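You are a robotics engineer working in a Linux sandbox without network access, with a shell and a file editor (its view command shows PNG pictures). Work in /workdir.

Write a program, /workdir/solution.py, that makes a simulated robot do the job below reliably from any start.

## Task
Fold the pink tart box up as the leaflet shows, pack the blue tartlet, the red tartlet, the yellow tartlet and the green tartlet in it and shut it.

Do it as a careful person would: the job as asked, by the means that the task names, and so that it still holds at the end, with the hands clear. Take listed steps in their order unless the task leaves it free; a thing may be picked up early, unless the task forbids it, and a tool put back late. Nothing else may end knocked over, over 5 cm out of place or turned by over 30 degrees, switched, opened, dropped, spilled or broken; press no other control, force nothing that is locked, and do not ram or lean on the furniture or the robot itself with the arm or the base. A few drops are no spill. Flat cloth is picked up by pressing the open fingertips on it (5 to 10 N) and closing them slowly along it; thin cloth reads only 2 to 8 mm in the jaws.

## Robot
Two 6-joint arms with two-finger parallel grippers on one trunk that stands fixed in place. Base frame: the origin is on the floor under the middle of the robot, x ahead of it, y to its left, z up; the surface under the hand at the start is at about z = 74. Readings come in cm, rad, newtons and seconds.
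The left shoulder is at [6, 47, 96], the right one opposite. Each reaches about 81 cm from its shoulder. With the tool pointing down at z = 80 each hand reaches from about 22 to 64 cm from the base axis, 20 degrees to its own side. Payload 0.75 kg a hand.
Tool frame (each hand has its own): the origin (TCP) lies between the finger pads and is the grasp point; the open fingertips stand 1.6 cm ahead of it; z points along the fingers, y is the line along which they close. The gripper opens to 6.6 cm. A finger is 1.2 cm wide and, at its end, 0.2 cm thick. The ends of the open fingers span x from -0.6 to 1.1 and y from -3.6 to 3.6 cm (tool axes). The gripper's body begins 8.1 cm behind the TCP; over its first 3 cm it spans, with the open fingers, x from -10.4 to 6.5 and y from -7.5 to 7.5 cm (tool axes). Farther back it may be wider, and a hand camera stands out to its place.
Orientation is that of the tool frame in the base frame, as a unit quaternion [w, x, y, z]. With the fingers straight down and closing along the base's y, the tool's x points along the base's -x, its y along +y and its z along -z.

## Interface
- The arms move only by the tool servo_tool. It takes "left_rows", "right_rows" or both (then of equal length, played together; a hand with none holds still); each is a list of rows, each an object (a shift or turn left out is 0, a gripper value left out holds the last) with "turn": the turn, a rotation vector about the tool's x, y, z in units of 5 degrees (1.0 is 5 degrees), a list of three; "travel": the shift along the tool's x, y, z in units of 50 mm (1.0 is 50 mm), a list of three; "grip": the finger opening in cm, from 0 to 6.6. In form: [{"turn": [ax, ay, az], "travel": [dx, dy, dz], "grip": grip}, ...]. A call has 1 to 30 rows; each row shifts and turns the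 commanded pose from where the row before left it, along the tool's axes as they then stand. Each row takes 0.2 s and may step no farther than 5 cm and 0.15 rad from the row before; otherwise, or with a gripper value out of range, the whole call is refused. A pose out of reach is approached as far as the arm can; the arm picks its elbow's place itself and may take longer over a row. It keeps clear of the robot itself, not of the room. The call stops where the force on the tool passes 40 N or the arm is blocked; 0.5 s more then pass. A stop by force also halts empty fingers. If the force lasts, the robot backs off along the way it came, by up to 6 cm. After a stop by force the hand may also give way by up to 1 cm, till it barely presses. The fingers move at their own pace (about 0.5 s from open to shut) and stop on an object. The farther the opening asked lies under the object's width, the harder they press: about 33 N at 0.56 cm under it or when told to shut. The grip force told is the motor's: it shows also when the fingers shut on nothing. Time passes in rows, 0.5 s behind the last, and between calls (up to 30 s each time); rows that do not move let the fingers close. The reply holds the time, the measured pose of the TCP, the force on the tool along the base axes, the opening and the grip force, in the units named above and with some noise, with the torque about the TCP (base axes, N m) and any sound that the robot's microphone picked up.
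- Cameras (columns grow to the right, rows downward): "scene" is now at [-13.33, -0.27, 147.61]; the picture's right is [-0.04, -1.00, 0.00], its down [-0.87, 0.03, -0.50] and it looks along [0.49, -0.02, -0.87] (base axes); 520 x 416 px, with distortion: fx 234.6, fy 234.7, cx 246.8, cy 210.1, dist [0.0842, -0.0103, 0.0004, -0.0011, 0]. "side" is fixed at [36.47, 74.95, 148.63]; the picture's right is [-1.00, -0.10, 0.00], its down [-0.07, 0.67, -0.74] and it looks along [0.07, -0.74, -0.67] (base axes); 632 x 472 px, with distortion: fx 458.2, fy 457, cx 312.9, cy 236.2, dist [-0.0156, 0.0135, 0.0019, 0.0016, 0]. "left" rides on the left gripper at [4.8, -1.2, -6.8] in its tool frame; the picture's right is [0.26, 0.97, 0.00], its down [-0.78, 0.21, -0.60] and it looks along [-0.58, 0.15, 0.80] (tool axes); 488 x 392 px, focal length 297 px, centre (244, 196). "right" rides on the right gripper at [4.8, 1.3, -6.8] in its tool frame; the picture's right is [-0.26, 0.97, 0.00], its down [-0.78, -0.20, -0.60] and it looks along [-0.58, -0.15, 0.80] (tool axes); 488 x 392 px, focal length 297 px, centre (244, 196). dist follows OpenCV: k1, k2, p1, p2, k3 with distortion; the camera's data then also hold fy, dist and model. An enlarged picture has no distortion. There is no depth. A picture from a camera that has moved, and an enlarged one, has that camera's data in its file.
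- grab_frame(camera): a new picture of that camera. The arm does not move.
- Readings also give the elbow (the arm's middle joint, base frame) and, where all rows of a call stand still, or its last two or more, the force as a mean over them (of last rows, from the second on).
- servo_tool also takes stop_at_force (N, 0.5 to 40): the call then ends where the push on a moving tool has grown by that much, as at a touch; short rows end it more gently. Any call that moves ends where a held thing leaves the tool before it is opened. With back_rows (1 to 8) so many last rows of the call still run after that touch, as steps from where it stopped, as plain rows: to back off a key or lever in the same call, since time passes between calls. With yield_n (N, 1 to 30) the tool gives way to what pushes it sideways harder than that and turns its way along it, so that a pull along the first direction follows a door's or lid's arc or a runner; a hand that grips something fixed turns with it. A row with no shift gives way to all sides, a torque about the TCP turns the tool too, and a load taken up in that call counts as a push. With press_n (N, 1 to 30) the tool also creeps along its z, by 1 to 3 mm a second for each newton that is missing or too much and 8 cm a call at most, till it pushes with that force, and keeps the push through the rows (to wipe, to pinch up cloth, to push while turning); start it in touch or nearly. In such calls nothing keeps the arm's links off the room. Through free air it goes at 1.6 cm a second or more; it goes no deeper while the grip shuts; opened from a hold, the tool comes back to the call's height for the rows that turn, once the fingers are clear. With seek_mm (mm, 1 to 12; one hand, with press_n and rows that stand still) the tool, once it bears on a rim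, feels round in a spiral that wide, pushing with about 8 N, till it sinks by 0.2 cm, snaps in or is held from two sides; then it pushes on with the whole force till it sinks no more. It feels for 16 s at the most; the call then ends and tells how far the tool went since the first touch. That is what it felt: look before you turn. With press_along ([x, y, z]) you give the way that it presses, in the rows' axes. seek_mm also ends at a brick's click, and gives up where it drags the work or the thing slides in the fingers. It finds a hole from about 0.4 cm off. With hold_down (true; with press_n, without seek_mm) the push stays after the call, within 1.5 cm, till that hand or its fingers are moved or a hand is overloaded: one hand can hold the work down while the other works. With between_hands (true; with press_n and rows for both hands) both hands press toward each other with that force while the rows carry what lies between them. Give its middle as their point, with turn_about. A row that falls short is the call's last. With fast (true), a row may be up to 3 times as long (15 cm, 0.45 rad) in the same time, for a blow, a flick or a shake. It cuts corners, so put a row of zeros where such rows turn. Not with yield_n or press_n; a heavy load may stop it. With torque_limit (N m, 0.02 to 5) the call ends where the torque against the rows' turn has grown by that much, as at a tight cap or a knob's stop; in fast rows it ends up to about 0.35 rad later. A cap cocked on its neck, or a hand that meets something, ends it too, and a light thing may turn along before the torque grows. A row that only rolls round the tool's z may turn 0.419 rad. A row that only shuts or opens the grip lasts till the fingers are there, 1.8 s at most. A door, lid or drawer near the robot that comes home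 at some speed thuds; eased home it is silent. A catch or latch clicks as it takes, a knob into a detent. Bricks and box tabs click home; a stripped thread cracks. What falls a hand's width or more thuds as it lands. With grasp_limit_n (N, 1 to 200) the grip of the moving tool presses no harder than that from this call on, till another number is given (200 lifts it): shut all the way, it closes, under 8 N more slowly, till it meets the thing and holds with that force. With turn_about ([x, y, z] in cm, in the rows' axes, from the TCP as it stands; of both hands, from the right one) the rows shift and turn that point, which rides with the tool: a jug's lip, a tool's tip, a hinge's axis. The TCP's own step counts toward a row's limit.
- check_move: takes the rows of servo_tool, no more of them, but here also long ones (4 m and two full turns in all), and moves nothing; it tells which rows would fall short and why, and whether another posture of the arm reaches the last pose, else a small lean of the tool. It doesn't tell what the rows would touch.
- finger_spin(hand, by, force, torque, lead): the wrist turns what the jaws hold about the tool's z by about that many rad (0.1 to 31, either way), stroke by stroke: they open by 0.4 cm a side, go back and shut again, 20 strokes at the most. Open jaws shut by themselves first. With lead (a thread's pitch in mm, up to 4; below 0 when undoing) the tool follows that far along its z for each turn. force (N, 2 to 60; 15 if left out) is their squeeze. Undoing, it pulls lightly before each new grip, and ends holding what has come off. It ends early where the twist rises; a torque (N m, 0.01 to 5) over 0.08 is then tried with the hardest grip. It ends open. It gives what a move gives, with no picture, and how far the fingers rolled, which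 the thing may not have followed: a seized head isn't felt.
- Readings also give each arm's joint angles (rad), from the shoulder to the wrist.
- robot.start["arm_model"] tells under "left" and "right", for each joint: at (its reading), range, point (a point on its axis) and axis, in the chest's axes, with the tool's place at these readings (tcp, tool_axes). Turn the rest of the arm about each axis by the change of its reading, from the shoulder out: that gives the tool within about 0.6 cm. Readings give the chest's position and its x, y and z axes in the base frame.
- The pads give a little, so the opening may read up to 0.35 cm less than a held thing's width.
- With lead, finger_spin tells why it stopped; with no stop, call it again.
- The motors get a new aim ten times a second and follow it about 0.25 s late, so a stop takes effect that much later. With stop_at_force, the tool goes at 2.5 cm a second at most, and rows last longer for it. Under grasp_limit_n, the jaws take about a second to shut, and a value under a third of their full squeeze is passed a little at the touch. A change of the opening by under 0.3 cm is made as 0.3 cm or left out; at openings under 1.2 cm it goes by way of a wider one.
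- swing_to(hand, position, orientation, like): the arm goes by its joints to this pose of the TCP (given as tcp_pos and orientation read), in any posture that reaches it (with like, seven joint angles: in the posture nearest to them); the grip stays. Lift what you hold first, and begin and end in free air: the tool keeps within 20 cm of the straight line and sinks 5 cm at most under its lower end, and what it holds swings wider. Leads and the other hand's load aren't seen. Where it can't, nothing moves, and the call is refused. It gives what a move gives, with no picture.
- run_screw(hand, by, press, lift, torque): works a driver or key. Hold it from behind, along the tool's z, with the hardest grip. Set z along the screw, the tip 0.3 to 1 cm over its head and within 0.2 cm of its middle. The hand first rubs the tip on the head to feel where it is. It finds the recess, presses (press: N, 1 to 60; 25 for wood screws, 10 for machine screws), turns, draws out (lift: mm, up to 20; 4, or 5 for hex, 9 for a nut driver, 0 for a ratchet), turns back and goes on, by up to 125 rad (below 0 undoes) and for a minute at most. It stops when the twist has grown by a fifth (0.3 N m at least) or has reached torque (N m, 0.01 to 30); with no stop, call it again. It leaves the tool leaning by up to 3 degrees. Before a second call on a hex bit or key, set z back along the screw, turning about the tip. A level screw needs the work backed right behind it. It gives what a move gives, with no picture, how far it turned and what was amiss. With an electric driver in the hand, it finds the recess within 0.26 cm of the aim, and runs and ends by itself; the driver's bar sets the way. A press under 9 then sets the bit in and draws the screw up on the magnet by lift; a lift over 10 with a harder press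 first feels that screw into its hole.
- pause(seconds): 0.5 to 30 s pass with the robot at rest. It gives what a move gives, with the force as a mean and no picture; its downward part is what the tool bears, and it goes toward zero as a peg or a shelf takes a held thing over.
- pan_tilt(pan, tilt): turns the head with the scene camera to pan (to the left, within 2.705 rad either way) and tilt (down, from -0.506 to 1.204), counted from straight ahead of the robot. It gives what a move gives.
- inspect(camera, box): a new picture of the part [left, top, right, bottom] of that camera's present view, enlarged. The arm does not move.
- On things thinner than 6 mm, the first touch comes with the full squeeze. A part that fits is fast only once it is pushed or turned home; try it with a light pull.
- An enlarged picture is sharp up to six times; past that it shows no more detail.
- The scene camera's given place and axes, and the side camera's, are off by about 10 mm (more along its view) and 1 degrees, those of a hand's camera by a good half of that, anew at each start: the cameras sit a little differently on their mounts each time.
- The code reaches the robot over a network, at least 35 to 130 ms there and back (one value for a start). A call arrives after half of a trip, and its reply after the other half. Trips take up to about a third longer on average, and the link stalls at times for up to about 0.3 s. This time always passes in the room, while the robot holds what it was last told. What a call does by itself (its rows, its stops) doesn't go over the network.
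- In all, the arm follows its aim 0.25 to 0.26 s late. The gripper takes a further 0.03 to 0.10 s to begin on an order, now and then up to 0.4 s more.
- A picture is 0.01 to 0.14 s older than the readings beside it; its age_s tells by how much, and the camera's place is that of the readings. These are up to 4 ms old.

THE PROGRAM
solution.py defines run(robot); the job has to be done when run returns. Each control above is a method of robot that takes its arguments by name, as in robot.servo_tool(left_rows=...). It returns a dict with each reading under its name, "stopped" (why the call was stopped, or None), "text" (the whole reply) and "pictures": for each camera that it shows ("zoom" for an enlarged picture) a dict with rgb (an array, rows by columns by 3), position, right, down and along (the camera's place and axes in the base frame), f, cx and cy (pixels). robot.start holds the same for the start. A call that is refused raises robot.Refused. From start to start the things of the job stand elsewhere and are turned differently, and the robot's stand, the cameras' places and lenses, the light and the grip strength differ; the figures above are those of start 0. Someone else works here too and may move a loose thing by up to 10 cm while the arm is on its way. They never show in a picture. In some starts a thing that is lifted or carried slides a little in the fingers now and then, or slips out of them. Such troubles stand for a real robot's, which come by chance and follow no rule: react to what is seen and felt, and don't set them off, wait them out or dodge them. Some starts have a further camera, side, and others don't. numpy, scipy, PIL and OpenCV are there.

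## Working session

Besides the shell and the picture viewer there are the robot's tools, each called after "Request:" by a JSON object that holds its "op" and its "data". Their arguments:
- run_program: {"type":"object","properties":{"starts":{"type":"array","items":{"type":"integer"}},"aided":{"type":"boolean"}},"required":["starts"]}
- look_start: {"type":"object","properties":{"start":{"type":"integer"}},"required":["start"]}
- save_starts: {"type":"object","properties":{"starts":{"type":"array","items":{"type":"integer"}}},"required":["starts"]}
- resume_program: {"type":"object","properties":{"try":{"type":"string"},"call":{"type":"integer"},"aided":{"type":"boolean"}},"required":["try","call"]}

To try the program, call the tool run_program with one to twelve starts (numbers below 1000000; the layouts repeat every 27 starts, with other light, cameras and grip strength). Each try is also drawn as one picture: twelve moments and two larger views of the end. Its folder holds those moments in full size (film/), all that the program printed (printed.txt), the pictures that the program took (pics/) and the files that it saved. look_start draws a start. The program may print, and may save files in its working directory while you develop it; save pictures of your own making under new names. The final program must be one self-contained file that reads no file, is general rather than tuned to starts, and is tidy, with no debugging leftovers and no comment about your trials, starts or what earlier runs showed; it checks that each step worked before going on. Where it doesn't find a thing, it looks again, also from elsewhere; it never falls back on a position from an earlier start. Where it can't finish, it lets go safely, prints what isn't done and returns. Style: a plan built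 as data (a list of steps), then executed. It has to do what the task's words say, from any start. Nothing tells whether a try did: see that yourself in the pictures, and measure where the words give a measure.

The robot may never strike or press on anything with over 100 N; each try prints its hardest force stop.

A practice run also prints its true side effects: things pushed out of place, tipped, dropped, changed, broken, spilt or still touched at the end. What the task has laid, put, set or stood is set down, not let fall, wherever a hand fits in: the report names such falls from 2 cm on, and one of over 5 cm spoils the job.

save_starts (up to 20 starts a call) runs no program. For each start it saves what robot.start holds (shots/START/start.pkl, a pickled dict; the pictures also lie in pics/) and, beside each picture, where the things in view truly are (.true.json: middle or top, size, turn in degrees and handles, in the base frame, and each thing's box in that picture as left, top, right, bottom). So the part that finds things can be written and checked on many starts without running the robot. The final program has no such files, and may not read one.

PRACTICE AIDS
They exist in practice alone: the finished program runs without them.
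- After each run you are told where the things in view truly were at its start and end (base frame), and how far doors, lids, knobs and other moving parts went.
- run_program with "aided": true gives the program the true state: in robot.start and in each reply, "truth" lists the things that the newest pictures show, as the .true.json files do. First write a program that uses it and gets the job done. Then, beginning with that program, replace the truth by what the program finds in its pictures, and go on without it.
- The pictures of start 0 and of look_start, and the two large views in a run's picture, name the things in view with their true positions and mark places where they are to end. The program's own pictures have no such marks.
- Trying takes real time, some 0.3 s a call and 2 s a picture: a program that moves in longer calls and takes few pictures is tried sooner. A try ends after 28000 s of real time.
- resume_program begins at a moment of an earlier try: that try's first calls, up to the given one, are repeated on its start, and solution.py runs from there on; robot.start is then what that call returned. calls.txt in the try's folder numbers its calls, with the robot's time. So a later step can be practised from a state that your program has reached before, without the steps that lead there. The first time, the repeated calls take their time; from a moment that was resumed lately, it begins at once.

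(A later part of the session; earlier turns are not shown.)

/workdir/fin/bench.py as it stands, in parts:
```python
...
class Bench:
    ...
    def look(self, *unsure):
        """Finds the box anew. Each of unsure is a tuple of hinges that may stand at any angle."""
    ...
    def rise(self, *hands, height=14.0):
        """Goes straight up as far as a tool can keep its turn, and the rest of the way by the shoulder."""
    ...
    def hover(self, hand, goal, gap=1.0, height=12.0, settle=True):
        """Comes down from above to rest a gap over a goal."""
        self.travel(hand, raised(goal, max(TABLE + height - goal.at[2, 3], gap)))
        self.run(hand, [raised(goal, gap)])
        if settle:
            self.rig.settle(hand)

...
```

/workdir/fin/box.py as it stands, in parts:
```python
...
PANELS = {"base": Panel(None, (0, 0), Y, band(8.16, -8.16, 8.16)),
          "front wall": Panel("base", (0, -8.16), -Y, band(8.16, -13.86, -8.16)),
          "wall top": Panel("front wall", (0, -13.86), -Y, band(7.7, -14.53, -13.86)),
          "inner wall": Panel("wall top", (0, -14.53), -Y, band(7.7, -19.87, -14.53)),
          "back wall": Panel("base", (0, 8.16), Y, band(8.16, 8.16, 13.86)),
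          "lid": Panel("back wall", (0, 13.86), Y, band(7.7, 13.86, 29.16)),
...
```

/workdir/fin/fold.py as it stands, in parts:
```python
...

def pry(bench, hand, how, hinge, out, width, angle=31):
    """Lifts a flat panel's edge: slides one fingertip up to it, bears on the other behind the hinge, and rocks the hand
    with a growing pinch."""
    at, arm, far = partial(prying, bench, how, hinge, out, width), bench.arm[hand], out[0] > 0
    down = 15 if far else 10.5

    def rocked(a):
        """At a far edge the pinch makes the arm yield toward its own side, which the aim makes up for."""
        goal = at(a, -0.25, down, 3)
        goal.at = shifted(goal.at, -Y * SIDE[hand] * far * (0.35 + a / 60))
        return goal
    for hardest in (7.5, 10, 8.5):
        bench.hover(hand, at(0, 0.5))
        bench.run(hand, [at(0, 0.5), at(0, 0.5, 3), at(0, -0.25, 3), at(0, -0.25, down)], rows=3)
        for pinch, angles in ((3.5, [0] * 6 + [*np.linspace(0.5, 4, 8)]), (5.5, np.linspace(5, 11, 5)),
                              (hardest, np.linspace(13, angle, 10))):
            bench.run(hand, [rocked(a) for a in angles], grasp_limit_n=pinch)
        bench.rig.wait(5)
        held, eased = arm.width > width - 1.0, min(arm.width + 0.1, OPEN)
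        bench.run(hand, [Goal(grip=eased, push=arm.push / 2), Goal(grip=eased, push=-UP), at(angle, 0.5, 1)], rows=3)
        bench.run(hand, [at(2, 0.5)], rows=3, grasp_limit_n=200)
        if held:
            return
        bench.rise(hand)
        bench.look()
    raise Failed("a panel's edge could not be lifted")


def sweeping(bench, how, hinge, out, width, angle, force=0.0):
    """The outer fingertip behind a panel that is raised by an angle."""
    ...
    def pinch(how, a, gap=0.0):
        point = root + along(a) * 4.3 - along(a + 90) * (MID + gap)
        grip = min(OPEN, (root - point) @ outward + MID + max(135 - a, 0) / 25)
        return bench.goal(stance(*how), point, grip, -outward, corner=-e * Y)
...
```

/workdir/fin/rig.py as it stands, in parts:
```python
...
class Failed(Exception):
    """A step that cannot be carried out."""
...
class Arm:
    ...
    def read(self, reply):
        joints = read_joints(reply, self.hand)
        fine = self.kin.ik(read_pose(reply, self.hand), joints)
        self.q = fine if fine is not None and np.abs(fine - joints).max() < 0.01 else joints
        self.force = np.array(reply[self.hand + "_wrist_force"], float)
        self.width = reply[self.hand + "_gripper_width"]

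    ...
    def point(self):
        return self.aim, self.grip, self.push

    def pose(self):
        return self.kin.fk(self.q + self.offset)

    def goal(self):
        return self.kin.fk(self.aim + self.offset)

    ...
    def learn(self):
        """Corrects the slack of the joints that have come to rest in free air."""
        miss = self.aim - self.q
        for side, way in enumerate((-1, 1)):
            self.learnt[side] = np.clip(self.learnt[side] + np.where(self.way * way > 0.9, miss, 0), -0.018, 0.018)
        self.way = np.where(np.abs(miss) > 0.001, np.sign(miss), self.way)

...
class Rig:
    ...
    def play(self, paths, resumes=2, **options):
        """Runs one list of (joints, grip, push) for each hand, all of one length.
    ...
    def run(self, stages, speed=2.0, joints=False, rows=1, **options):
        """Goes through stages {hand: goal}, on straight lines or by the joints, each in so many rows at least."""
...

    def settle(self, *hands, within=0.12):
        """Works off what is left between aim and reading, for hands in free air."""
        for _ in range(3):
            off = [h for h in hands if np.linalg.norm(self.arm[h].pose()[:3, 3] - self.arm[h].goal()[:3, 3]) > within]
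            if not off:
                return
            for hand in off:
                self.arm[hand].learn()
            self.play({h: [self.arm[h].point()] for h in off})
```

```bash
cd /workdir && cat fin/box.py fin/see.py fin/track.py fin/tart.py fin/calib.py
```

```text
CARD = 0.28
MID = CARD / 2
WING = [(7.7, 14.5), (8.7, 14.65), (9.9, 15.5), (11.3, 17.3), (12.55, 19.7), (12.55, 26.55), (7.7, 28.45)]
EAR = [(8.35, 7.82), (13.7, 7.82), (13.7, 11.7), (12.7, 13.7), (8.35, 13.7)]
HALF = ([(0, -19.87), (2.8, -19.87), (2.9, -20.19), (6.0, -20.19), (6.15, -19.87), (7.7, -19.87), (7.7, -13.86), (8.16, -13.86),
         (8.35, -13.7), (12.7, -13.7), (13.7, -11.7), (13.7, -7.82), (13.87, -7.82), (13.87, 7.82), (13.7, 7.82), (13.7, 11.7),
         (12.7, 13.7), (8.35, 13.7), (8.16, 13.86), (7.7, 13.86)] + WING + [(7.7, 29.16), (7.2, 29.16), (6.1, 33.95), (0, 33.95)])
OUTLINE = np.array(HALF + [(-x, y) for x, y in HALF[-2:0:-1]])
WAYS = {"far": 1, "near": -1}
ENDS = {"front": -1, "back": 1}


def along_outline(polygon, step=0.5):
    """Points along an anticlockwise polygon, and the outward normals there."""
    points, normals = [], []
    for a, b in zip(polygon, np.roll(polygon, -1, 0)):
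        length = np.linalg.norm(b - a)
        if length >= 0.8:
            n = int(length / step)
            points += list(a + ((np.arange(n) + 0.5) / n)[:, None] * (b - a))
            normals += [np.array([b[1] - a[1], a[0] - b[0]]) / length] * n
    return tuple(np.c_[v, np.zeros(len(v))] for v in (points, normals))


def band(half, y0, y1):
    return [(-half, y0), (half, y0), (half, y1), (-half, y1)]


class Panel:
    """A piece of the flat blank, hinged to its parent on a line through root, from which it extends along out."""

    def __init__(self, parent, root, out, corners):
        corners = np.array(corners, float)
        if cv2.contourArea(corners.astype("f4"), True) < 0:
            corners = corners[::-1]
        self.parent, self.root, self.out = parent, np.array([*root, MID]), out
        self.corners = np.c_[corners, np.full(len(corners), MID)]
        self.width = ((self.corners - self.root) @ out).max()
        self.rim, self.rim_out = along_outline(corners, 0.6)
        normals = np.cross(np.roll(self.corners, -1, 0) - self.corners, UP)
        self.normals = np.r_[[UP, -UP], normals].astype("f4")
        self.levels = np.r_[CARD, 0, (normals * self.corners).sum(1)].astype("f4")


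PANELS = {"base": Panel(None, (0, 0), Y, band(8.16, -8.16, 8.16)),
          "front wall": Panel("base", (0, -8.16), -Y, band(8.16, -13.86, -8.16)),
          "wall top": Panel("front wall", (0, -13.86), -Y, band(7.7, -14.53, -13.86)),
          "inner wall": Panel("wall top", (0, -14.53), -Y, band(7.7, -19.87, -14.53)),
          "back wall": Panel("base", (0, 8.16), Y, band(8.16, 8.16, 13.86)),
          "lid": Panel("back wall", (0, 13.86), Y, band(7.7, 13.86, 29.16)),
          "flap": Panel("lid", (0, 29.16), Y, [(-7.2, 29.16), (7.2, 29.16), (6.1, 33.95), (-6.1, 33.95)]),
          **{f"{way} side": Panel("base", (s * 8.16, 0), s * X, np.array(band(2.855, -7.82, 7.82)) + (s * 11.015, 0))
             for way, s in WAYS.items()},
          **{f"{way} {end} ear": Panel(f"{way} side", (0, e * 7.82), e * Y, np.array(EAR) * (s, e))
             for way, s in WAYS.items() for end, e in ENDS.items()},
          **{f"{way} wing": Panel("lid", (s * 7.7, 0), s * X, np.array(WING) * (s, 1)) for way, s in WAYS.items()}}
HINGES = list(PANELS)[1:]


def printed_faces(name):
    """Which faces of a panel are pink: the two large ones and the folds, but not the cut edges."""
    panel = PANELS[name]
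    middles = (panel.corners + np.roll(panel.corners, -1, 0)) / 2
    hinged = [other for other in map(PANELS.get, HINGES) if other is panel or other.parent == name]
    return np.r_[True, True, np.any([np.abs((middles - other.root) @ other.out) < 0.01 for other in hinged], 0)]


PRINTED = {name: printed_faces(name) for name in PANELS}


class Box:
    """The box's place and its hinges' angles in degrees. Its y runs to the lid and its x away from the robot."""

    def __init__(self, x, y, yaw, angle=None):
        self.place = np.array([x, y, yaw], float)
        self.angle = dict(angle or dict.fromkeys(HINGES, 0.0))
        self.frame = frame(rz(yaw) @ np.diag([np.sign(np.cos(yaw)), 1, 1]), [x, y, TABLE])

    def bent(self, angles):
        return Box(*self.place, {**self.angle, **angles})

    def frames(self):
        frames = {"base": self.frame}
        for name in HINGES:
            panel = PANELS[name]
            R = rot(np.array([panel.out[1], -panel.out[0], 0]) * np.radians(self.angle[name]))
            frames[name] = frames[panel.parent] @ frame(R, panel.root - R @ panel.root)
        return frames

    def lowest(self):
        return min(apply(T, PANELS[name].corners)[:, 2].min() for name, T in self.frames().items())

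    def cast(self, eye, rays):
        """For each ray the number of the panel that it meets first (-1 for none), and whether on a printed face."""
        depth, hit, face = np.full(len(rays), np.inf), np.full(len(rays), -1), np.zeros(len(rays), bool)
        for i, (name, T) in enumerate(self.frames().items()):
            panel = PANELS[name]
            slope = (panel.normals @ T[:3, :3].T @ rays.T).astype("f4") + 1e-9
            t = (panel.levels - panel.normals @ apply(inv(T), eye)).astype("f4")[:, None] / slope
            enter = np.where(slope < 0, t, -np.inf)
            first = enter.max(0)
            nearer = (first < np.where(slope > 0, t, np.inf).min(0)) & (first < depth)
            depth[nearer], hit[nearer], face[nearer] = first[nearer], i, PRINTED[name][enter[:, nearer].argmax(0)]
        return hit, face
PINK = np.array([0.26, 0.1])
TABLE_TINT = np.array([0.13, -0.21])


def camera_frame(picture):
    u, _, v = np.linalg.svd(np.c_[picture["right"], picture["down"], picture["along"]])
    return frame(u @ v, picture["position"])


def project(picture, T, points):
    """Pixels and depths of points, T taking them into the camera's frame."""
    P = apply(T, points)
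    z = np.maximum(P[..., 2], 1e-3)
    return np.stack([P[..., 0] / z * picture["f"] + picture["cx"], P[..., 1] / z * picture["f"] + picture["cy"]], -1), P[..., 2]


def tints(picture):
    """The logarithms of red and of blue over green, counted from those of the table; zero on what is nearly black."""
    if "tint" not in picture:
        f = cv2.GaussianBlur(picture["rgb"].astype("f4"), (0, 0), 1.0) + 8
        tint = np.log(f[..., ::2] / f[..., 1:2])
        plain = (np.abs(tint - TABLE_TINT) < 0.16).all(-1) & (f[..., 1] > 80)
        enough = plain.mean() > 0.02
        picture["table"] = np.median(f[plain, 1]) - 8 if enough else 130
        tint = tint - (np.median(tint[plain], 0) if enough else TABLE_TINT)
        picture["tint"] = (tint * (f.max(-1, keepdims=True) > 55)).astype("f4")
    return picture["tint"]


def lightness(picture):
    """The brightness of each pixel as a share of the table's."""
    tints(picture)
    return picture["rgb"][..., 1].astype("f4") / np.float32(picture["table"])


def top_view(picture, image, corner, size, z, step):
    """An image resampled on a level plane; rows run along x and columns along y."""
    x, y = np.mgrid[:size[0]:step, :size[1]:step]
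    uv, depth = project(picture, inv(picture["frame"]), np.stack([x + corner[0], y + corner[1], x * 0 + z], -1))
    uv[depth < 1] = -9
    return cv2.remap(image.astype("f4"), np.clip(uv, -9, 9999).astype("f4"), None, cv2.INTER_LINEAR)
def card_map(picture):
    """How much each pixel looks like the card's pink face, from 0 to 1; not a number on the robot and on tartlets."""
    if "card" not in picture:
        tint = tints(picture)
        pink = tint @ PINK / (PINK @ PINK)
        light = cv2.medianBlur(lightness(picture), 5)
        other = (light < 0.6) & (pink < 0.5) | (pink > 2.4) | (np.abs(tint @ [PINK[1], -PINK[0]]) / (PINK @ PINK) > 0.55)
        other = cv2.dilate(cv2.erode(other.astype("u1"), np.ones((5, 5))), np.ones((9, 9)))
        picture["card"] = np.where(other, np.nan, np.clip(pink, 0, 1)).astype("f4")
    return picture["card"]


def match_edges(picture, box, radius):
    """Edge points in view as (panel's number, point), where they are seen, their normals, and whether they were found."""
    view, eye = inv(picture["frame"]), picture["frame"][:3, 3]
    owner, local, world, tangent = [], [], [], []
    for i, (name, T) in enumerate(box.frames().items()):
        panel = PANELS[name]
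        rim = panel.rim + UP * CARD * (apply(inv(T), eye)[2] > MID)
        owner += [i] * len(rim)
        local += list(rim)
        world += list(apply(T, rim))
        tangent += list(np.cross(UP, panel.rim_out) @ T[:3, :3].T)
    owner, local, world = np.array(owner), np.array(local), np.array(world)
    uv = project(picture, view, world)[0]
    normal = (project(picture, view, world + 0.01 * np.array(tangent))[0] - uv)[:, ::-1] * (1, -1)
    normal /= np.linalg.norm(normal, axis=1)[:, None] + 1e-12

    def across(half, keep):
        return uv[keep, None] + np.arange(-half, half + 0.1, 0.5)[:, None] * normal[keep, None]
    pixels = across(6, slice(None))
    rays = np.dstack([(pixels - (picture["cx"], picture["cy"])) / picture["f"], np.ones(pixels.shape[:2])]) @ picture["frame"][:3, :3].T
    hit, face = (v.reshape(pixels.shape[:2]) for v in box.cast(eye, rays.reshape(-1, 3)))
    model = gaussian_filter1d(face.astype("f4"), 2.6, axis=1)[:, 4:-4]
    keep = (hit[:, 9:-9] == owner[:, None]).any(1) & (np.ptp(model[:, 4:-4], axis=1) > 0.3)
    pixels, model = across(4 + radius, keep), model[keep]
    seen = sliding_window_view(map_coordinates(card_map(picture), [pixels[..., 1], pixels[..., 0]], order=1, cval=np.nan), 17, axis=1)
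    shifts = np.arange(-radius, radius + 0.1, 0.5)
    cost = (seen - model[:, None]).var(2) / model.var(1)[:, None] + 2 * (seen - model[:, None]).mean(2) ** 2
    clear = ~np.isnan(cost[:, 2 * radius])
    cost = np.nan_to_num(cost, nan=9.0)
    weight = np.exp(-(cost - cost.min(1)[:, None]) / 0.05)
    best = (cost + 0.15 * (shifts / radius) ** 2).argmin(1)
    weight *= np.abs(np.arange(len(shifts)) - best[:, None]) < 3
    shift = (weight * shifts).sum(1) / (weight.sum(1) + 1e-30)
    found = (cost[np.arange(len(best)), best] < 0.5) & (np.abs(shift) < radius - 0.3)
    return tuple(v[found | clear] for v in (owner[keep], local[keep], uv[keep] + shift[:, None] * normal[keep], normal[keep], found))


def edge_errors(picture, box, match):
    owner, local, seen, normal, _ = match
    T = np.array(list(box.frames().values()))[owner]
    world = np.einsum("nij,nj->ni", T[:, :3, :3], local) + T[:, :3, 3]
    return ((project(picture, inv(picture["frame"]), world)[0] - seen) * normal).sum(1)


def fit_box(picture, box, doubts, loose=1.0, radii=(12, 6, 3)):
    """Fits the place and the hinges in doubts. Gives the box, and for each panel how much of its edges agrees and how much not."""
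    spread = np.r_[loose, loose, loose / 12, list(doubts.values())]

    def changed(x):
        x = x * spread
        return Box(*(box.place + x[:3]), {**box.angle, **{name: box.angle[name] + a for name, a in zip(doubts, x[3:])}})
    x = np.zeros(len(spread))
    for radius in radii:
        match = match_edges(picture, changed(x), radius)
        found = [v[match[4]] for v in match]
        for _ in range(3):
            errors = edge_errors(picture, changed(x), found)
            J = np.array([edge_errors(picture, changed(x + 1e-4 * e), found) - errors for e in np.eye(len(x))]) / 1e-4
            weight = 1 / ((radius / 3) ** 2 + 2 * errors ** 2)
            x -= np.linalg.solve(J * weight @ J.T + np.eye(len(x)), J * weight @ errors + x)
    good = match[4] * np.interp(np.abs(edge_errors(picture, changed(x), match)), [1, 3], [1, 0])
    share = 1 / np.clip(1 - cdist(match[2], match[2]) / 5, 0, 1).sum(1)
    return changed(x), np.array([np.bincount(match[0], share * which, len(PANELS)) for which in (good, 1 - good)])


def merit(votes):
    return votes[0].sum() - 0.7 * votes[1].sum()


def scan_hinges(picture, box, names):
    """The box with the angles of some hinges that fit best, wherever they stand. A side's ears may be bent back."""
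    grid = range(-40, 131, 10) if len(names) == 1 else range(0, 121, 15)
    ears = tuple(name for name in HINGES if name.endswith("ear") and PANELS[name].parent in names)
    starts = [box] + [box.bent({**dict(zip(names, angles)), **dict.fromkeys(ears, back)})
                      for angles in product(grid, repeat=len(names)) for back in ((-5, -22, -40) if ears else [0])]
    fits = [fit_box(picture, start, dict.fromkeys(names + ears, 6), 0.02, (8, 3))
            for start in starts if start is box or start.lowest() > TABLE - 0.7]
    return max(fits, key=lambda fit: merit(fit[1]) - sum(abs(fit[0].angle[name] - box.angle[name]) for name in names) / 40)[0]


def search_box(picture, box, yaws):
    """The box laid where its silhouette covers the pink best, seen from above."""
    corner, step, eye = np.array([0.0, -90.0]), 0.5, picture["frame"][:3, 3]
    evidence = np.nan_to_num(top_view(picture, np.nan_to_num(np.sign(card_map(picture) - 0.55)), corner, (100, 180), TABLE, step))
    options = []
    for yaw in yaws:
        turned, shape = Box(*box.place[:2], yaw, box.angle), np.zeros((161, 161), "f4")
        for name, T in turned.frames().items():
            rays = apply(T, PANELS[name].corners) - eye
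            flat = (eye + rays * (TABLE - eye[2]) / rays[:, 2:])[:, :2] - box.place[:2]
            cv2.fillConvexPoly(shape, np.round(flat[:, ::-1] / step + 80).astype("i4"), 1.0)
        score = cv2.filter2D(evidence, -1, 2 * shape - cv2.dilate(shape, np.ones((9, 9))), borderType=cv2.BORDER_CONSTANT)
        options.append((score.max(), *(corner + np.array(np.unravel_index(score.argmax(), score.shape)) * step), yaw))
    return Box(*max(options)[1:], box.angle)
GLAZE = {"blue": (-0.34, 0.58), "red": (0.9, 0.16), "yellow": (0.2, -0.98), "green": (-0.4, -0.65)}
AROUND = np.c_[np.cos(np.arange(36) * np.pi / 18), np.sin(np.arange(36) * np.pi / 18)]


def rings(*sizes):
    return np.concatenate([np.c_[AROUND * radius, np.full(len(AROUND), z)] for radius, z in sizes])


TARTLET = rings((2.45, 0.1), (2.65, 0.8), (2.7, 1.7), (1.9, 2.35), (1.0, 2.8))
CRUST, DOME = rings((2.55, -0.9), (2.7, 0.9)), rings((2.35, 0.9), (1.9, 1.45), (1.0, 1.9))


def glazed(picture, colour):
    tint, glaze = tints(picture), np.array(GLAZE[colour])
    along, across = tint @ unit(glaze), tint @ unit([glaze[1], -glaze[0]])
    return (along > (0.72 if colour in ("red", "yellow") else 0.5) * np.linalg.norm(glaze)) & (np.abs(across) < 0.33 * along)


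def crusty(picture):
    return (np.abs(tints(picture) - (0.23, -0.42)) < (0.16, 0.22)).all(-1)


def spot_tartlet(picture, looks, taken=()):
    """How well the best patch of some pixels makes a tartlet away from the places that are taken, and where that stands."""
    corner, step = np.array([15.0, -75.0]), 0.25
    seen = top_view(picture, looks, corner, (65, 150), TABLE + 2.3, step)
    for point in taken:
        cv2.circle(seen, ((point[:2] - corner) / step).astype(int)[::-1].tolist(), int(4.2 / step), 0, -1)
    r = np.hypot(*np.mgrid[-20:21, -20:21]) * step
    disc, ring = r < 2.2, (r > 3.2) & (r < 5)
    score = cv2.filter2D(seen, -1, disc / disc.sum() - 2 * ring / ring.sum())
    return score.max(), np.r_[corner + np.array(np.unravel_index(score.argmax(), score.shape)) * step, TABLE]


def resting(tilt):
    """How high the middle of a tartlet's wall lies when it is tilted by so many degrees."""
    return -(np.r_[CRUST, DOME] @ ry(np.radians(tilt))[2]).min()


def fit_posture(picture, colour, foot):
    """For a tartlet that lies any way up near a point: how well it fits, the middle of its wall, its tilt and the way its top faces."""
    view, eye, glaze = inv(picture["frame"]), picture["frame"][:3, 3], glazed(picture, colour)
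    whole, glaze = (cv2.morphologyEx(mask.astype("f4"), cv2.MORPH_CLOSE, np.ones((9, 9))) for mask in (crusty(picture) | glaze, glaze))
    seen = np.dstack([whole - glaze, glaze])

    def match(point, tilt, facing):
        R, middle = rz(np.radians(facing)) @ ry(np.radians(tilt)), np.r_[point[:2], foot[2] + resting(tilt)]
        uv, depth = project(picture, view, middle)
        half, shift = int(3.7 * picture["f"] / depth), int(3.0 * picture["f"] / depth)
        shape = np.zeros((2 * half + 1, 2 * half + 1, 2), "f4")
        for part, weights in [(CRUST, (2, 1)), (DOME, (1, 2))][::1 if (eye - middle) @ R[:, 2] > 0.9 else -1]:
            outline = project(picture, view, middle + part @ R.T)[0] - uv + half
            cv2.fillConvexPoly(shape, cv2.convexHull(outline.round().astype("i4")), weights)
        near = cv2.warpAffine(seen, np.c_[np.eye(2), half + shift - uv], (2 * (half + shift) + 1,) * 2)
        score = (cv2.matchTemplate(near, shape, cv2.TM_CCORR) - shape.any(-1).sum()) / (np.pi * (2.7 * picture["f"] / depth) ** 2)
        u, v = uv + np.unravel_index(score.argmax(), score.shape)[::-1] - shift
        ray = picture["frame"][:3, :3] @ [u - picture["cx"], v - picture["cy"], picture["f"]]
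        return score.max(), eye + ray * (middle[2] - eye[2]) / ray[2], tilt, facing
    best = (0, foot)
    for _ in range(2):
        fits = [match(best[1], *posture) for posture in [(0, 0), (180, 0), *product((35, 60, 90), range(0, 360, 10))]]
        best = max(fits, key=lambda fit: fit[0] + 0.06 * (fit[2] % 90 == 0))
    return best


def fit_tartlet(picture, colour, point, height_doubt=0.4):
    """The middle of a tartlet's foot from its outline in a near picture, and the share of the outline that agrees."""
    view = inv(picture["frame"])
    mask = cv2.morphologyEx((glazed(picture, colour) | (tints(picture)[..., 1] < -0.17)).astype("u1"), cv2.MORPH_OPEN, np.ones((3, 3)))
    v, u = np.nonzero(mask)
    x, share = np.array(point, float), 0.0
    for slack in (0.9, 0.5, 0.3):
        uv, depth = project(picture, view, TARTLET + x)
        scale = picture["f"] / depth.mean()
        reach = np.c_[u, v] @ AROUND.T
        reach = reach[(reach < (uv @ AROUND.T).max(0) + slack * scale).all(1)]
        if len(reach) < 200:
            return x, 0.0

        def errors(p):
            return ((project(picture, view, TARTLET + p)[0] @ AROUND.T).max(0) - reach.max(0) + 1) / scale / 0.15
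        x = least_squares(lambda p: np.r_[errors(p), 2 * (p[2] - point[2]) / height_doubt], x, loss="cauchy").x
        share = (np.abs(errors(x)) < 1).mean()
    return x, share


def find_leaflet(picture):
    """The frame of the leaflet's foot: a long edge with brighter paper beyond it. None if there is no such edge."""
    corner, step = np.array([40.0, -70.0]), 0.5
    light = top_view(picture, lightness(picture), corner, (50, 140), TABLE, step)
    rise = np.zeros_like(light)
    rise[2:-2] = np.clip(np.log((light[4:] + 0.05) / (light[:-4] + 0.05)), -0.15, 0.15) * (np.minimum(light[4:], light[:-4]) > 0.55)
    t, options = np.arange(-48, 48.1, 0.5), []
    for yaw in np.radians(np.arange(-30, 31, 2)):
        line = np.zeros((101, 101), "f4")
        line[np.round(50 - t * np.sin(yaw)).astype(int), np.round(50 + t * np.cos(yaw)).astype(int)] = np.where(np.abs(t) < 40, 1, -0.7)
        score = cv2.filter2D(rise, -1, line / 80, borderType=cv2.BORDER_CONSTANT)
        options.append((score.max(), *(corner + np.array(np.unravel_index(score.argmax(), score.shape)) * step), yaw))
    score, x, y, yaw = max(options)
    return frame(rz(yaw), [x, y, TABLE]) if score > 0.075 else None


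def bare_spots(picture):
    """Points of the table within easy reach that have nothing dark or coloured near them."""
    corner, step = np.array([25.0, -55.0]), 0.5
    light = top_view(picture, lightness(picture), corner, (45, 110), TABLE, step)
    tint = top_view(picture, tints(picture), corner, (45, 110), TABLE, step)
    bare = cv2.medianBlur(((light > 0.55) & (np.abs(tint) < 0.13).all(-1)).astype("u1"), 5)
    room = cv2.distanceTransform(bare, cv2.DIST_L2, 3) * step
    return [np.array([x, y, TABLE]) for x in range(35, 60, 2) for y in range(-47, 48, 2)
            if room[int((x - corner[0]) / step), int((y - corner[1]) / step)] > 3.5]
def rim_errors(picture, T, match):
    """How far the flat blank's edge points lie from where they are seen, T taking them into the camera's frame."""
    return ((project(picture, T, match[1])[0] - match[2]) * match[3]).sum(1)


def match_blank(picture, box, radii):
    """The flat blank's edge points that a picture shows, whatever the error of the camera's place; None if they do not fit."""
    told, x = picture["frame"], np.zeros(6)
    for radius in radii:
        picture["frame"] = told @ inv(delta(x))
        match = match_edges(picture, box, radius)
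        found = [v[match[4]] for v in match]
        if len(found[0]) < 20:
            return None

        def errors(x):
            return rim_errors(picture, delta(x) @ inv(told) @ box.frame, found)
        x = least_squares(lambda x: np.r_[errors(x), x / [2, 2, 2, .1, .1, .1] * radius / 6], x,
                          loss="cauchy", f_scale=max(0.7, radius / 5), x_scale=[1, 1, 1, .03, .03, .03]).x
    good = np.abs(errors(x)) < 1.0
    return [v[good] for v in found] if good.sum() > max(40, 0.6 * len(match[0])) else None


class Calibration:
    """Finds the joints' offsets and the cameras' true mounts from views of the flat blank, wherever it has lain."""
    ARM = np.r_[np.radians([1.2, 0.5, 0.5, 2.5, 2.5, 2.5]), 0.5, 0.5, 0.8, 0.007, 0.007, 0.007]
    SPREAD = np.r_[ARM, ARM, 0.8, 0.8, 1.3, 0.015, 0.015, 0.015]
    BLANK = np.array([5, 5, 0.2])

    def __init__(self, rig):
        self.rig, self.x, self.places, self.views = rig, np.zeros(len(self.SPREAD)), [], []

    def add_place(self, box):
        self.places.append(box.place)
        self.x = np.r_[self.x, 0, 0, 0]

    def add_view(self, picture, box, radii):
        match = match_blank(picture, box, radii)
        if match:
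            self.views.append(({k: v for k, v in picture.items() if k not in ("rgb", "tint", "card")}, match, len(self.places) - 1))
        return bool(match)

    def use(self, x):
        errors = x[:30] * self.SPREAD
        for arm, part in zip(self.rig.arm.values(), (errors[:12], errors[12:24])):
            arm.offset, arm.mount = part[:6], delta(part[6:])
        self.rig.scene_mount = delta(errors[24:])
        return [Box(*place) for place in self.places + x[30:].reshape(-1, 3) * self.BLANK]

    def errors(self, x):
        boxes = self.use(x)
        rims = [rim_errors(picture, inv(self.rig.eye(picture)) @ boxes[i].frame, match) / 2 for picture, match, i in self.views]
        return np.concatenate(rims + [x])

    def adjust(self):
        """Explains all views at once; gives the blank where it lies now."""
        self.x = least_squares(self.errors, self.x, loss="soft_l1", max_nfev=15).x
        return self.use(self.x)[-1]
```

```bash
cd /workdir && cat dev/prystat.py && python3 dev/prystat.py 061 | head -90 && cat dev/trace.py
```

```text
import re,glob,sys,collections
rows=[]
for d in sorted(sum((glob.glob(f'runs/{r}_*') for r in sys.argv[1:]),[])):
    L=open(d+'/trace.txt').read().split('\n'); ang={}; how=''; cur=[]
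    for l in L:
        if 'choose' in l: how=l.split('choose')[1].split(') [')[0].replace('array','').replace(' ','')[:40]
        if '|' in l:
            for k,v in re.findall(r'(\w+)=(-?\d+)(?= |$)',l.split('|')[1]): ang[k]=int(v)
        m=re.match(r'#(\d+) pry:(\d+)\S* +([LR]) (\S+) e(\S+) g(\S+) P(\d+) F(\d+)',l)
        if m and int(m[7])>=10:
            x,y,z=map(float,m[4].split(','))
            k='iw' if y<-12 else ('fw' if x>0 else 'nw') if 18<y<28 else 'flap' if y>28 else 'fs' if x>0 else 'ns'
            cur.append((m[1],k,m[5],float(m[6]),ang.get(k,0)+(ang.get('wt',0) if k=='iw' else 0),m[8]))
        elif cur and 'pry' in l:
            rows.append((cur[0][1],d[5:],cur[0][0],how,cur)); cur=[]
by=collections.defaultdict(list)
for r in rows: by[r[0]].append(r)
for k,rs in by.items():
    ok=[r for r in rs if r[4][-1][4]>20 and len(r[4])>=4]
    print(k,len(ok),'/',len(rs),'ok widths',min(r[4][-1][3] for r in ok),max(r[4][-1][3] for r in ok),'angles',min(r[4][-1][4] for r in ok),max(r[4][-1][4] for r in ok),collections.Counter(r[3] for r in ok).most_common(3))
    for r in rs:
        if r not in ok or (k=='fw' and '-v' in sys.argv): print('   ' if r in ok else ' X ',r[1],r[2],r[3][:14],r[4][0][2],' '.join('%.2f/%d'%(c[3],c[4]) for c in r[4]),r[4][-1][2])
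import numpy as np
np.set_printoptions(precision=2,suppress=True,linewidth=200)
for k,rs in by.items():
  for name,sel in (('ok',lambda r:r[4][-1][4]>20),('bad',lambda r:r[4][-1][4]<=20)):
    e=np.array([[[*map(float,c[2].split(',')),c[3],float(c[5])] for c in r[4][:4]] for r in rs if len(r[4])>=4 and sel(r)])
    if len(e): print(k,name,len(e),' | '.join(str(v) for v in e.mean(0)),'sd',e[:,3,:2].std(0))
fs 12 / 12 ok widths 5.39 6.01 angles 30 34 [('(32,(0,-12,-90),([8.16,-3.5,0.14])', 8), ('(32,(0,-20,-90),([8.16,-3.5,0.14])', 3), ('(32,(0,-30,-90),([8.16,-5.,0.14])', 1)]
ns 12 / 12 ok widths 5.47 6.2 angles 31 36 [('(32,(0,-12,-90),([-8.16,-3.5,0.14])', 12)]
iw 12 / 12 ok widths 5.77 6.16 angles 32 35 [('(0,0,0', 12)]
fw 14 / 20 ok widths 3.46 5.59 angles 32 71 [('(32,(0,30,90),([7.7,23.5,0.14])', 14)]
 X  061_start298 319 (32,(0,30,90), 0.1,0.1,-0.0 6.49/0 5.79/4 5.58/12 3.54/5 -0.5,1.2,-0.7
 X  061_start303 385 (32,(0,30,90), 0.2,0.2,-0.1 6.47/0 6.12/5 6.09/13 3.33/7 -0.4,0.9,-0.8
 X  061_start305 306 (32,(0,30,90), 0.3,0.2,0.1 6.32/0 6.24/5 6.19/13 3.49/3 -0.4,0.9,-0.6
 X  061_start307 350 (32,(0,30,90), 0.3,0.2,0.0 6.36/1 6.03/5 5.77/13 3.26/3 -0.5,1.1,-0.7
 X  061_start307 362 (32,(0,30,90), 0.3,0.1,-0.0 6.41/3 6.08/8 5.82/17 3.61/11 -0.5,1.5,-0.5
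 X  061_start310 340 (32,(0,30,90), 0.2,0.1,0.2 6.50/0 6.42/4 6.34/14 3.26/5 -0.6,0.9,-0.5
nw 13 / 16 ok widths 5.01 5.72 angles 34 51 [('(32,(0,30,90),([-7.7,23.5,0.14])', 8), ('(32,(0,25,90),([-7.7,23.5,0.14])', 3), ('(32,(0,25,90),([-7.7,25.,0.14])', 2)]
 X  061_start298 361 (32,(0,30,90), -0.4,0.1,-0.1 6.36/1 5.98/4 4.63/0 3.43/0 0.0,0.3,-0.7
 X  061_start307 446 (32,(0,25,90), -0.3,-0.0,0.0 6.49/0 6.14/4 4.24/1 3.38/1 0.0,0.3,-0.6
 X  061_start317 455 (32,(0,30,90), -0.8,0.0,-0.1 6.61/0 5.80/4 5.77/12 3.48/3 -0.0,0.2,-0.7
flap 12 / 13 ok widths 5.15 5.75 angles 36 40 [('(32,(10,0,0),([3.,29.16,0.14])', 10), ('(32,(0,0,0),([3.,29.16,0.14])', 2)]
 X  061_start300 376 (32,(10,0,0),( 0.2,0.7,0.2 6.46/0 5.90/3 5.86/12 3.49/2 0.2,-0.4,-0.5
fs ok 12 [ 0.28 -0.25  0.01  6.6  13.08] | [ 0.47 -0.74 -0.09  5.86 20.17] | [ 0.45 -0.93 -0.13  5.73 20.  ] | [ 0.37 -1.38 -0.25  5.64 16.42] sd [0.12 0.16]
ns ok 12 [-0.62  0.04 -0.03  6.56 20.58] | [-0.43  0.01 -0.05  6.08 18.  ] | [-0.47  0.03 -0.09  5.98 19.  ] | [-0.42  0.09 -0.14  5.83 24.42] sd [0.13 0.13]
iw ok 12 [ 0.04 -0.68  0.02  6.55 23.67] | [ 0.03 -0.52 -0.02  6.12 21.67] | [ 0.04 -0.51 -0.02  6.05 21.92] | [ 0.07 -0.44 -0.1   5.96 27.  ] sd [0.11 0.08]
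fw ok 14 [ 0.24  0.12  0.03  6.37 13.21] | [ 0.42  0.55 -0.03  5.77 15.36] | [ 0.42  0.71 -0.08  5.61 15.71] | [ 0.51  1.47 -0.21  4.71 15.07] sd [0.14 0.38]
fw bad 6 [ 0.23  0.15  0.03  6.42 13.17] | [ 0.37  0.6  -0.03  6.11 13.67] | [ 0.33  0.78 -0.07  5.96 14.  ] | [-0.48  1.08 -0.63  3.42  5.67] sd [0.07 0.22]
nw ok 13 [-0.59  0.05 -0.03  6.37 25.69] | [-0.44  0.08 -0.1   5.89 18.62] | [-0.45  0.09 -0.15  5.83 18.62] | [-0.4   0.1  -0.2   5.53 21.92] sd [0.11 0.15]
nw bad 3 [-0.5   0.03 -0.07  6.49 25.  ] | [-0.37  0.07 -0.17  5.97 16.67] | [-0.03  0.13 -0.23  4.88 11.67] | [ 0.    0.27 -0.67  3.43  9.67] sd [0.   0.05]
flap ok 12 [ 0.1   0.54  0.07  6.39 21.67] | [ 0.12  0.36 -0.01  5.81 19.92] | [ 0.14  0.35 -0.03  5.77 20.83] | [ 0.13  0.28 -0.1   5.51 25.17] sd [0.11 0.09]
flap bad 1 [ 0.2   0.7   0.2   6.46 23.  ] | [ 0.2  0.4  0.   5.9 22. ] | [ 0.2   0.4   0.1   5.86 21.  ] | [ 0.2  -0.4  -0.5   3.49 11.  ] sd [0. 0.]
import pickle,os,sys,glob,time,traceback
np.set_printoptions(precision=2,suppress=True,linewidth=250)
LOCAL='LOCAL' in os.environ
def log(*a):
    for n in('log.txt','trace.txt'):
        with open(n,'a') as f: print(*a,file=f)
def trace(*a):
    with open('trace.txt','a') as f: print(*a,file=f)
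def short(n): return {'lid':'lid','flap':'flap','front wall':'frw'}.get(n) or ''.join(w[0] for w in n.split())
KNOWN=('stops so far','time_s','left_','right_','chest','head pan','left joints allow','right joints allow')
class Spy:
    def __init__(s,robot): s._r=robot; s.start=robot.start; s.Refused=robot.Refused; s.n=0; s.th={}; s.t=0; s.fresh={}
    def __getattr__(s,name):
        def f(**kw):
            s.n+=1
            try: r=getattr(s._r,name)(**kw)
            except s.Refused as e: log('   #%d REFUSED'%s.n,str(e)[:200]); raise
            odd=[l for l in r.get('text','').split('\n') if l and not l.startswith(KNOWN)]
            if odd and name not in('inspect','grab_frame'): log('   #%d'%s.n,name,str(odd)[:260])
            s.fresh={t['name'].replace('pink tart box ','').replace('pink tart ',''):t for t in r.get('truth',[])}; s.th.update(s.fresh); s.t=r.get('time_s',s.t)
            return r
        return f
def true_angles(b,th):
    far,near=('right','left') if b.box is None or b.sense>0 else('left','right')
    return {k.replace(far,'far').replace(near,'near').replace('lid wing','wing').replace('lid flap','flap'):t['now'] for k,t in th.items() if 'now' in t}
def true_place(th): t=th['box']; return np.r_[t['centre'][:2],np.radians(t['yaw'])]
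def changes(b):
    s=b.rig.robot; now={short(k):round(v) for k,v in true_angles(b,s.fresh).items()}; x=s.fresh.get('box')
    if x: now['box']='%.1f,%.1f,%.0f'%(*x['centre'][:2],x['yaw'])+(' t%d'%x['tilt'] if x['tilt'] else '')
    for k,t in s.fresh.items():
        if k.endswith('tartlet') and 'centre' in t: now[k[:3]]='%.1f,%.1f,%.1f'%tuple(t['centre'])+(' t%d'%t['tilt'] if t.get('tilt',0)>3 else '')
    old=s.__dict__.setdefault('old',{}); out=' '.join('%s=%s'%kv for kv in now.items() if kv[1]!=old.get(kv[0],0)); old.update(now); return out
def callers(): return '<'.join('%s:%d'%(f.name,f.lineno) for f in traceback.extract_stack()[::-1] if f.name not in('run','play','w_play','w_wait','callers','note','w_look','wait','w_init'))[:34]
BENCH=[]
def note(hands):
    b=BENCH[0]; s=''
    for h in hands if b.box else ():
        a=b.arm[h]; I=inv(b.B); p=apply(I@a.pose(),[0,0,TIP]); e=p-apply(I@a.goal(),[0,0,TIP])
        s+=' %s %.1f,%.1f,%.1f e%.1f,%.1f,%.1f g%.2f P%.0f F%.0f'%(h[0].upper(),*p,*e,a.width,np.linalg.norm(a.push),np.linalg.norm(a.force))
    trace('#%d'%b.rig.robot.n,callers(),s,'|',changes(b),'| '+b.rig.robot._r.contacts() if LOCAL else '')
_play,_wait,_look,_choose,_adjust,_plan,_sight,_find=Rig.play,Rig.wait,Bench.look,Bench.choose,Calibration.adjust,plan_carry,sight_tartlet,find_tartlets
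def w_play(rig,paths,*a,**o):
    try: _play(rig,paths,*a,**o)
    finally: note(paths)
def w_wait(rig,s): _wait(rig,s); note(())
def w_look(b,*unsure):
    s=b.rig.robot
    if LOCAL: s.pause(seconds=.1); b.box=Box(*true_place(s.th),{k:v*(abs(v)>2) for k,v in true_angles(b,s.th).items()}); return
    t=time.process_time(); p=_look(b,*unsure); v=fit_box(p,b.box,{},.02,(3,))[1].sum(1); tr=true_angles(b,s.fresh); d=''
    if 'box' in s.fresh: e=b.box.place-true_place(s.fresh); d='err %.2f,%.2f,%.1f'%(*e[:2],np.degrees(wrap(e[2])))
    wrong=' '.join('%s=%.0f(%.0f)'%(short(k),b.box.angle[k],a) for k,a in tr.items() if abs(a-b.box.angle[k])>4)
    trace('#%d look %.1f,%.1f,%.1f v%d/%d %s %s %s %.1fs'%(s.n,*b.box.place[:2],np.degrees(b.box.place[2]),*v,d,' '.join('%s=%.0f'%(short(k),b.box.angle[k]) for g in unsure for k in g),wrong and 'WRONG '+wrong,time.process_time()-t))
    return p
def w_choose(b,hand,path,options,*a):
    try: how=_choose(b,hand,path,options,*a)
    except Failed: log('   no room',[b.leeway(hand,path(o)).round(1) for o in options[:3]]); raise
    l=b.leeway(hand,path(how)); (log if l.min()<.2 else trace)("   choose",how.at[:3,3] if isinstance(how,Goal) else how,l.round(1)); return how
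def w_adjust(c):
    box=_adjust(c); e=c.errors(c.x)[:-len(c.x)]*2; trace('   adjust',len(c.views),'rms %.2f'%np.sqrt((e**2).mean()),np.degrees(c.rig.arm['left'].offset),np.degrees(c.rig.arm['right'].offset),c.x[24:30]); return box
def w_plan(b,colour,targets):
    t=time.process_time(); p=_plan(b,colour,targets); log('   plan',colour,b.tartlets[colour][:2],p and '%.2f %s %d %d %d %s'%(*p[:5],p.target[:2]),'%.0fs'%(time.process_time()-t)); return p
def true_tartlet(b,c): return np.r_[b.rig.robot.th[c+' tartlet']['centre'][:2],TABLE]
def w_sight(b,hand,colour,near,within):
    if LOCAL: return np.r_[true_tartlet(b,colour)[:2],near[2]]
    f=_sight(b,hand,colour,near,within); trace('   sight',f,'moved',(f-near)[:2]); return f
def w_find(b):
    if LOCAL: b.park(*SIDE); b.look(); b.tartlets={c:true_tartlet(b,c) for c in GLAZE}; return
    p=_find(b); trace('   tartlets',{c[0]:(v[:2]-(true_tartlet(b,c)[:2] if c+' tartlet' in b.rig.robot.th else 0)) for c,v in b.tartlets.items()}); return p
Rig.play,Rig.wait,Bench.look,Bench.choose,Calibration.adjust,plan_carry,sight_tartlet,find_tartlets=w_play,w_wait,w_look,w_choose,w_adjust,w_plan,w_sight,w_find
_post,_turn=fit_posture,turning
def w_post(p,c,foot):
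    t=time.process_time(); f=_post(p,c,foot); log('   posture',c,'%.2f'%f[0],*f[1:],'%.0fs'%(time.process_time()-t),str(BENCH[0].rig.robot.th.get(c+' tartlet'))[:200]); return f
fit_posture=w_post
_init=Failed.__init__
def w_init(e,*a): _init(e,*a); log('   FAILED',*a,'@',callers())
Failed.__init__=w_init
if LOCAL:
    def bare_spots(p): return [np.array([x,y,TABLE]) for x in range(35,60,2) for y in range(-47,48,2)]
    def local_start(b):
        p=dict(b.rig.scene); p['frame']=camera_frame(p); tints(p); b.leaflet=find_leaflet(p); b.park(*SIDE); b.look()
    PLAN[0]=Step('start',local_start); PLAN[1]=PLAN[4]=Step('skip',lambda b:None)
def inject(name):
    f=globals()[name]
    def once(*a,**k): globals()[name]=f; raise Failed('injected')
    globals()[name]=once
if 'INJECT' in os.environ: inject(os.environ['INJECT'])
class Pk(pickle.Pickler):
    def persistent_id(s,o):
        if isinstance(o,Spy): return 'robot'
        if isinstance(o,type) and o.__name__ in globals() and globals()[o.__name__] is o and o.__module__ not in('builtins','functools','itertools') and not o.__module__.startswith(('numpy','scipy')): return o.__name__
def unpickle(spy,path): return type('U',(pickle.Unpickler,),dict(persistent_load=lambda s,i:spy if i=='robot' else globals()[i]))(open(path,'rb')).load()
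def key(r): return np.r_[r['time_s']/100,r['left_joint angles'],r['right_joint angles'],r['left_wrist_force'],r['right_wrist_force']]
FIRST,LAST=int(os.environ.get('FROM',0)),int(os.environ.get('TO',STOP))
def run(robot):
    spy=Spy(robot); first=0
    if LOCAL and FIRST: first,spy.n,spy.start,b,x=unpickle(spy,'s%02d.pkl'%FIRST); robot.load(x)
    elif robot.start['time_s']>.5:
        k=key(robot.start); d,path=min((np.abs(np.load(p)-k)[:15].max(),p) for p in glob.glob(open('/workdir/dev/resume').read().strip() or '/workdir/runs/*/s[0-9]*.npy'))
        first,spy.n,spy.start,b,_=unpickle(spy,path.replace('.npy','.pkl')); log('resumed',path,d)
        if d>.01:
            BENCH[:]=[b]; b.holding=None; exec(open('/workdir/dev/hook').read(),globals(),dict(b=b))
            for h,a in b.arm.items(): b.rig.regain(h); a.restart(); a.grip=a.width
            b.park(*SIDE); PLAN[first].check(b)
    else: b=Bench(spy)
    b.__dict__.update({k:v for k,v in Bench(spy).__dict__.items() if k not in b.__dict__}); BENCH[:]=[b]
    for i,step in list(enumerate(PLAN))[first:LAST+1]:
        r=spy.pause(seconds=.5); np.save('s%02d.npy'%i,key(r)); Pk(open('s%02d.pkl'%i,'wb')).dump((i,spy.n,spy.start,b,robot.dump() if LOCAL else None)); n=spy.n; tries=[]
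        def action(b,step=step):
            if tries: log('   again',' '.join('%s=%.0f'%(short(k),v) for k,v in b.box.angle.items() if v) if b.box else '')
            tries.append(1); step.action(b)
        try: trouble=carry_out(b,step._replace(action=action))
        except Exception: log(traceback.format_exc()[-700:]); return
        names=[k for k in HINGES if k in step.name or 'lock' in step.name and 'wall' in k or 'shut' in step.name and k in('lid','flap','far wing','near wing')]; tr=true_angles(b,spy.th)
        log('%d #%d t%.0f %s'%(i,n,spy.t,step.name[-18:]),'x%d'%len(tries) if len(tries)>1 else '',*['%s=%.0f(%.0f)'%(short(k),b.box.angle[k],tr.get(k,-99)) for k in names],'%.1f,%.1f,%.0f'%(*b.box.place[:2],np.degrees(b.box.place[2])) if b.box else '',trouble or '')
        if LOCAL: robot.shot(step.name,half=30,at=(0,5,3))
        if trouble: b.let_go(); return
```

```bash
cd /workdir && python3 - <<'EOF'
import re
def sub(path, old, new):
    s=open(path).read(); assert s.count(old)==1,(path,old,s.count(old)); open(path,'w').write(s.replace(old,new))
sub('fin/rig.py','''    def settle(self, *hands, within=0.12):
        """Works off what is left between aim and reading, for hands in free air."""
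        for _ in range(3):
            off = [h for h in hands if np.linalg.norm(self.arm[h].pose()[:3, 3] - self.arm[h].goal()[:3, 3]) > within]
            if not off:
                return
            for hand in off:
                self.arm[hand].learn()
            self.play({h: [self.arm[h].point()] for h in off})
''','''    def settle(self, hand):
        """Works off what is left between aim and reading, for a hand in free air."""
        arm = self.arm[hand]
        for within in (0.2, 0.25, 0.3, 0.38):
            if np.linalg.norm(arm.pose()[:3, 3] - arm.goal()[:3, 3]) < within:
                return
            arm.learn()
            self.play({hand: [arm.point()]})
''')
sub('fin/fold.py','''def pry(bench, hand, how, hinge, out, width, angle=31):
    """Lifts a flat panel's edge: slides one fingertip up to it, bears on the other behind the hinge, and rocks the hand
    with a growing pinch."""
    at, arm, far = partial(prying, bench, how, hinge, out, width), bench.arm[hand], out[0] > 0
    down = 15 if far else 10.5

    def rocked(a):
''','''def pry(bench, name, hand, how, hinge, angle=31):
    """Lifts a flat panel's edge: slides one fingertip up to it, bears on the other behind the hinge, and rocks the hand
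    with a growing pinch."""
    arm, out, width = bench.arm[hand], PANELS[name].out, PANELS[name].width
    at, far = partial(prying, bench, how, hinge, out, width), out[0] > 0

    def rocked(a, down):
''')
sub('fin/fold.py','''at(0, -0.25, 3), at(0, -0.25, down)], rows=3)
''','''at(0, -0.25, 3), at(0, -0.25, 6)], rows=3)
        down = np.clip(20 - np.linalg.norm(arm.force) / 2, 4, 15 if far else 10.5)
        bench.run(hand, [at(0, -0.25, down)], rows=3)
''')
sub('fin/fold.py','[rocked(a) for a in angles]','[rocked(a, down) for a in angles]')
sub('fin/fold.py','''        bench.rise(hand)
        bench.look()
    raise Failed("a panel's edge could not be lifted")
''','''        bench.rise(hand)
        bench.look((name,))
        if bench.box.angle[name] > 20:
            return bench.hover(hand, at(2, 0.5), 0.0)
    raise Failed(f"the {name}'s edge could not be lifted")
''')
EOF
grep -n "settle(" fin/*.py; grep -n "pry(" fin/*.py
```

```text
fin/bench.py:197:            self.rig.settle(hand)
fin/fold.py:203:    bench.rig.settle(hand)
fin/lid.py:30:    bench.rig.settle(bench.front)
fin/pack.py:167:    bench.rig.settle(hand)
fin/pack.py:184:    bench.rig.settle(hand)
fin/pack.py:194:    bench.rig.settle(hand)
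fin/pack.py:260:    bench.rig.settle(hand)
fin/rig.py:224:    def settle(self, hand):
fin/fold.py:17:def pry(bench, name, hand, how, hinge, angle=31):
fin/fold.py:85:        pry(bench, hand, how, hinge, out, width, rock)
fin/fold.py:151:        pry(bench, hand, how, panel.root, -Y, panel.width)
```

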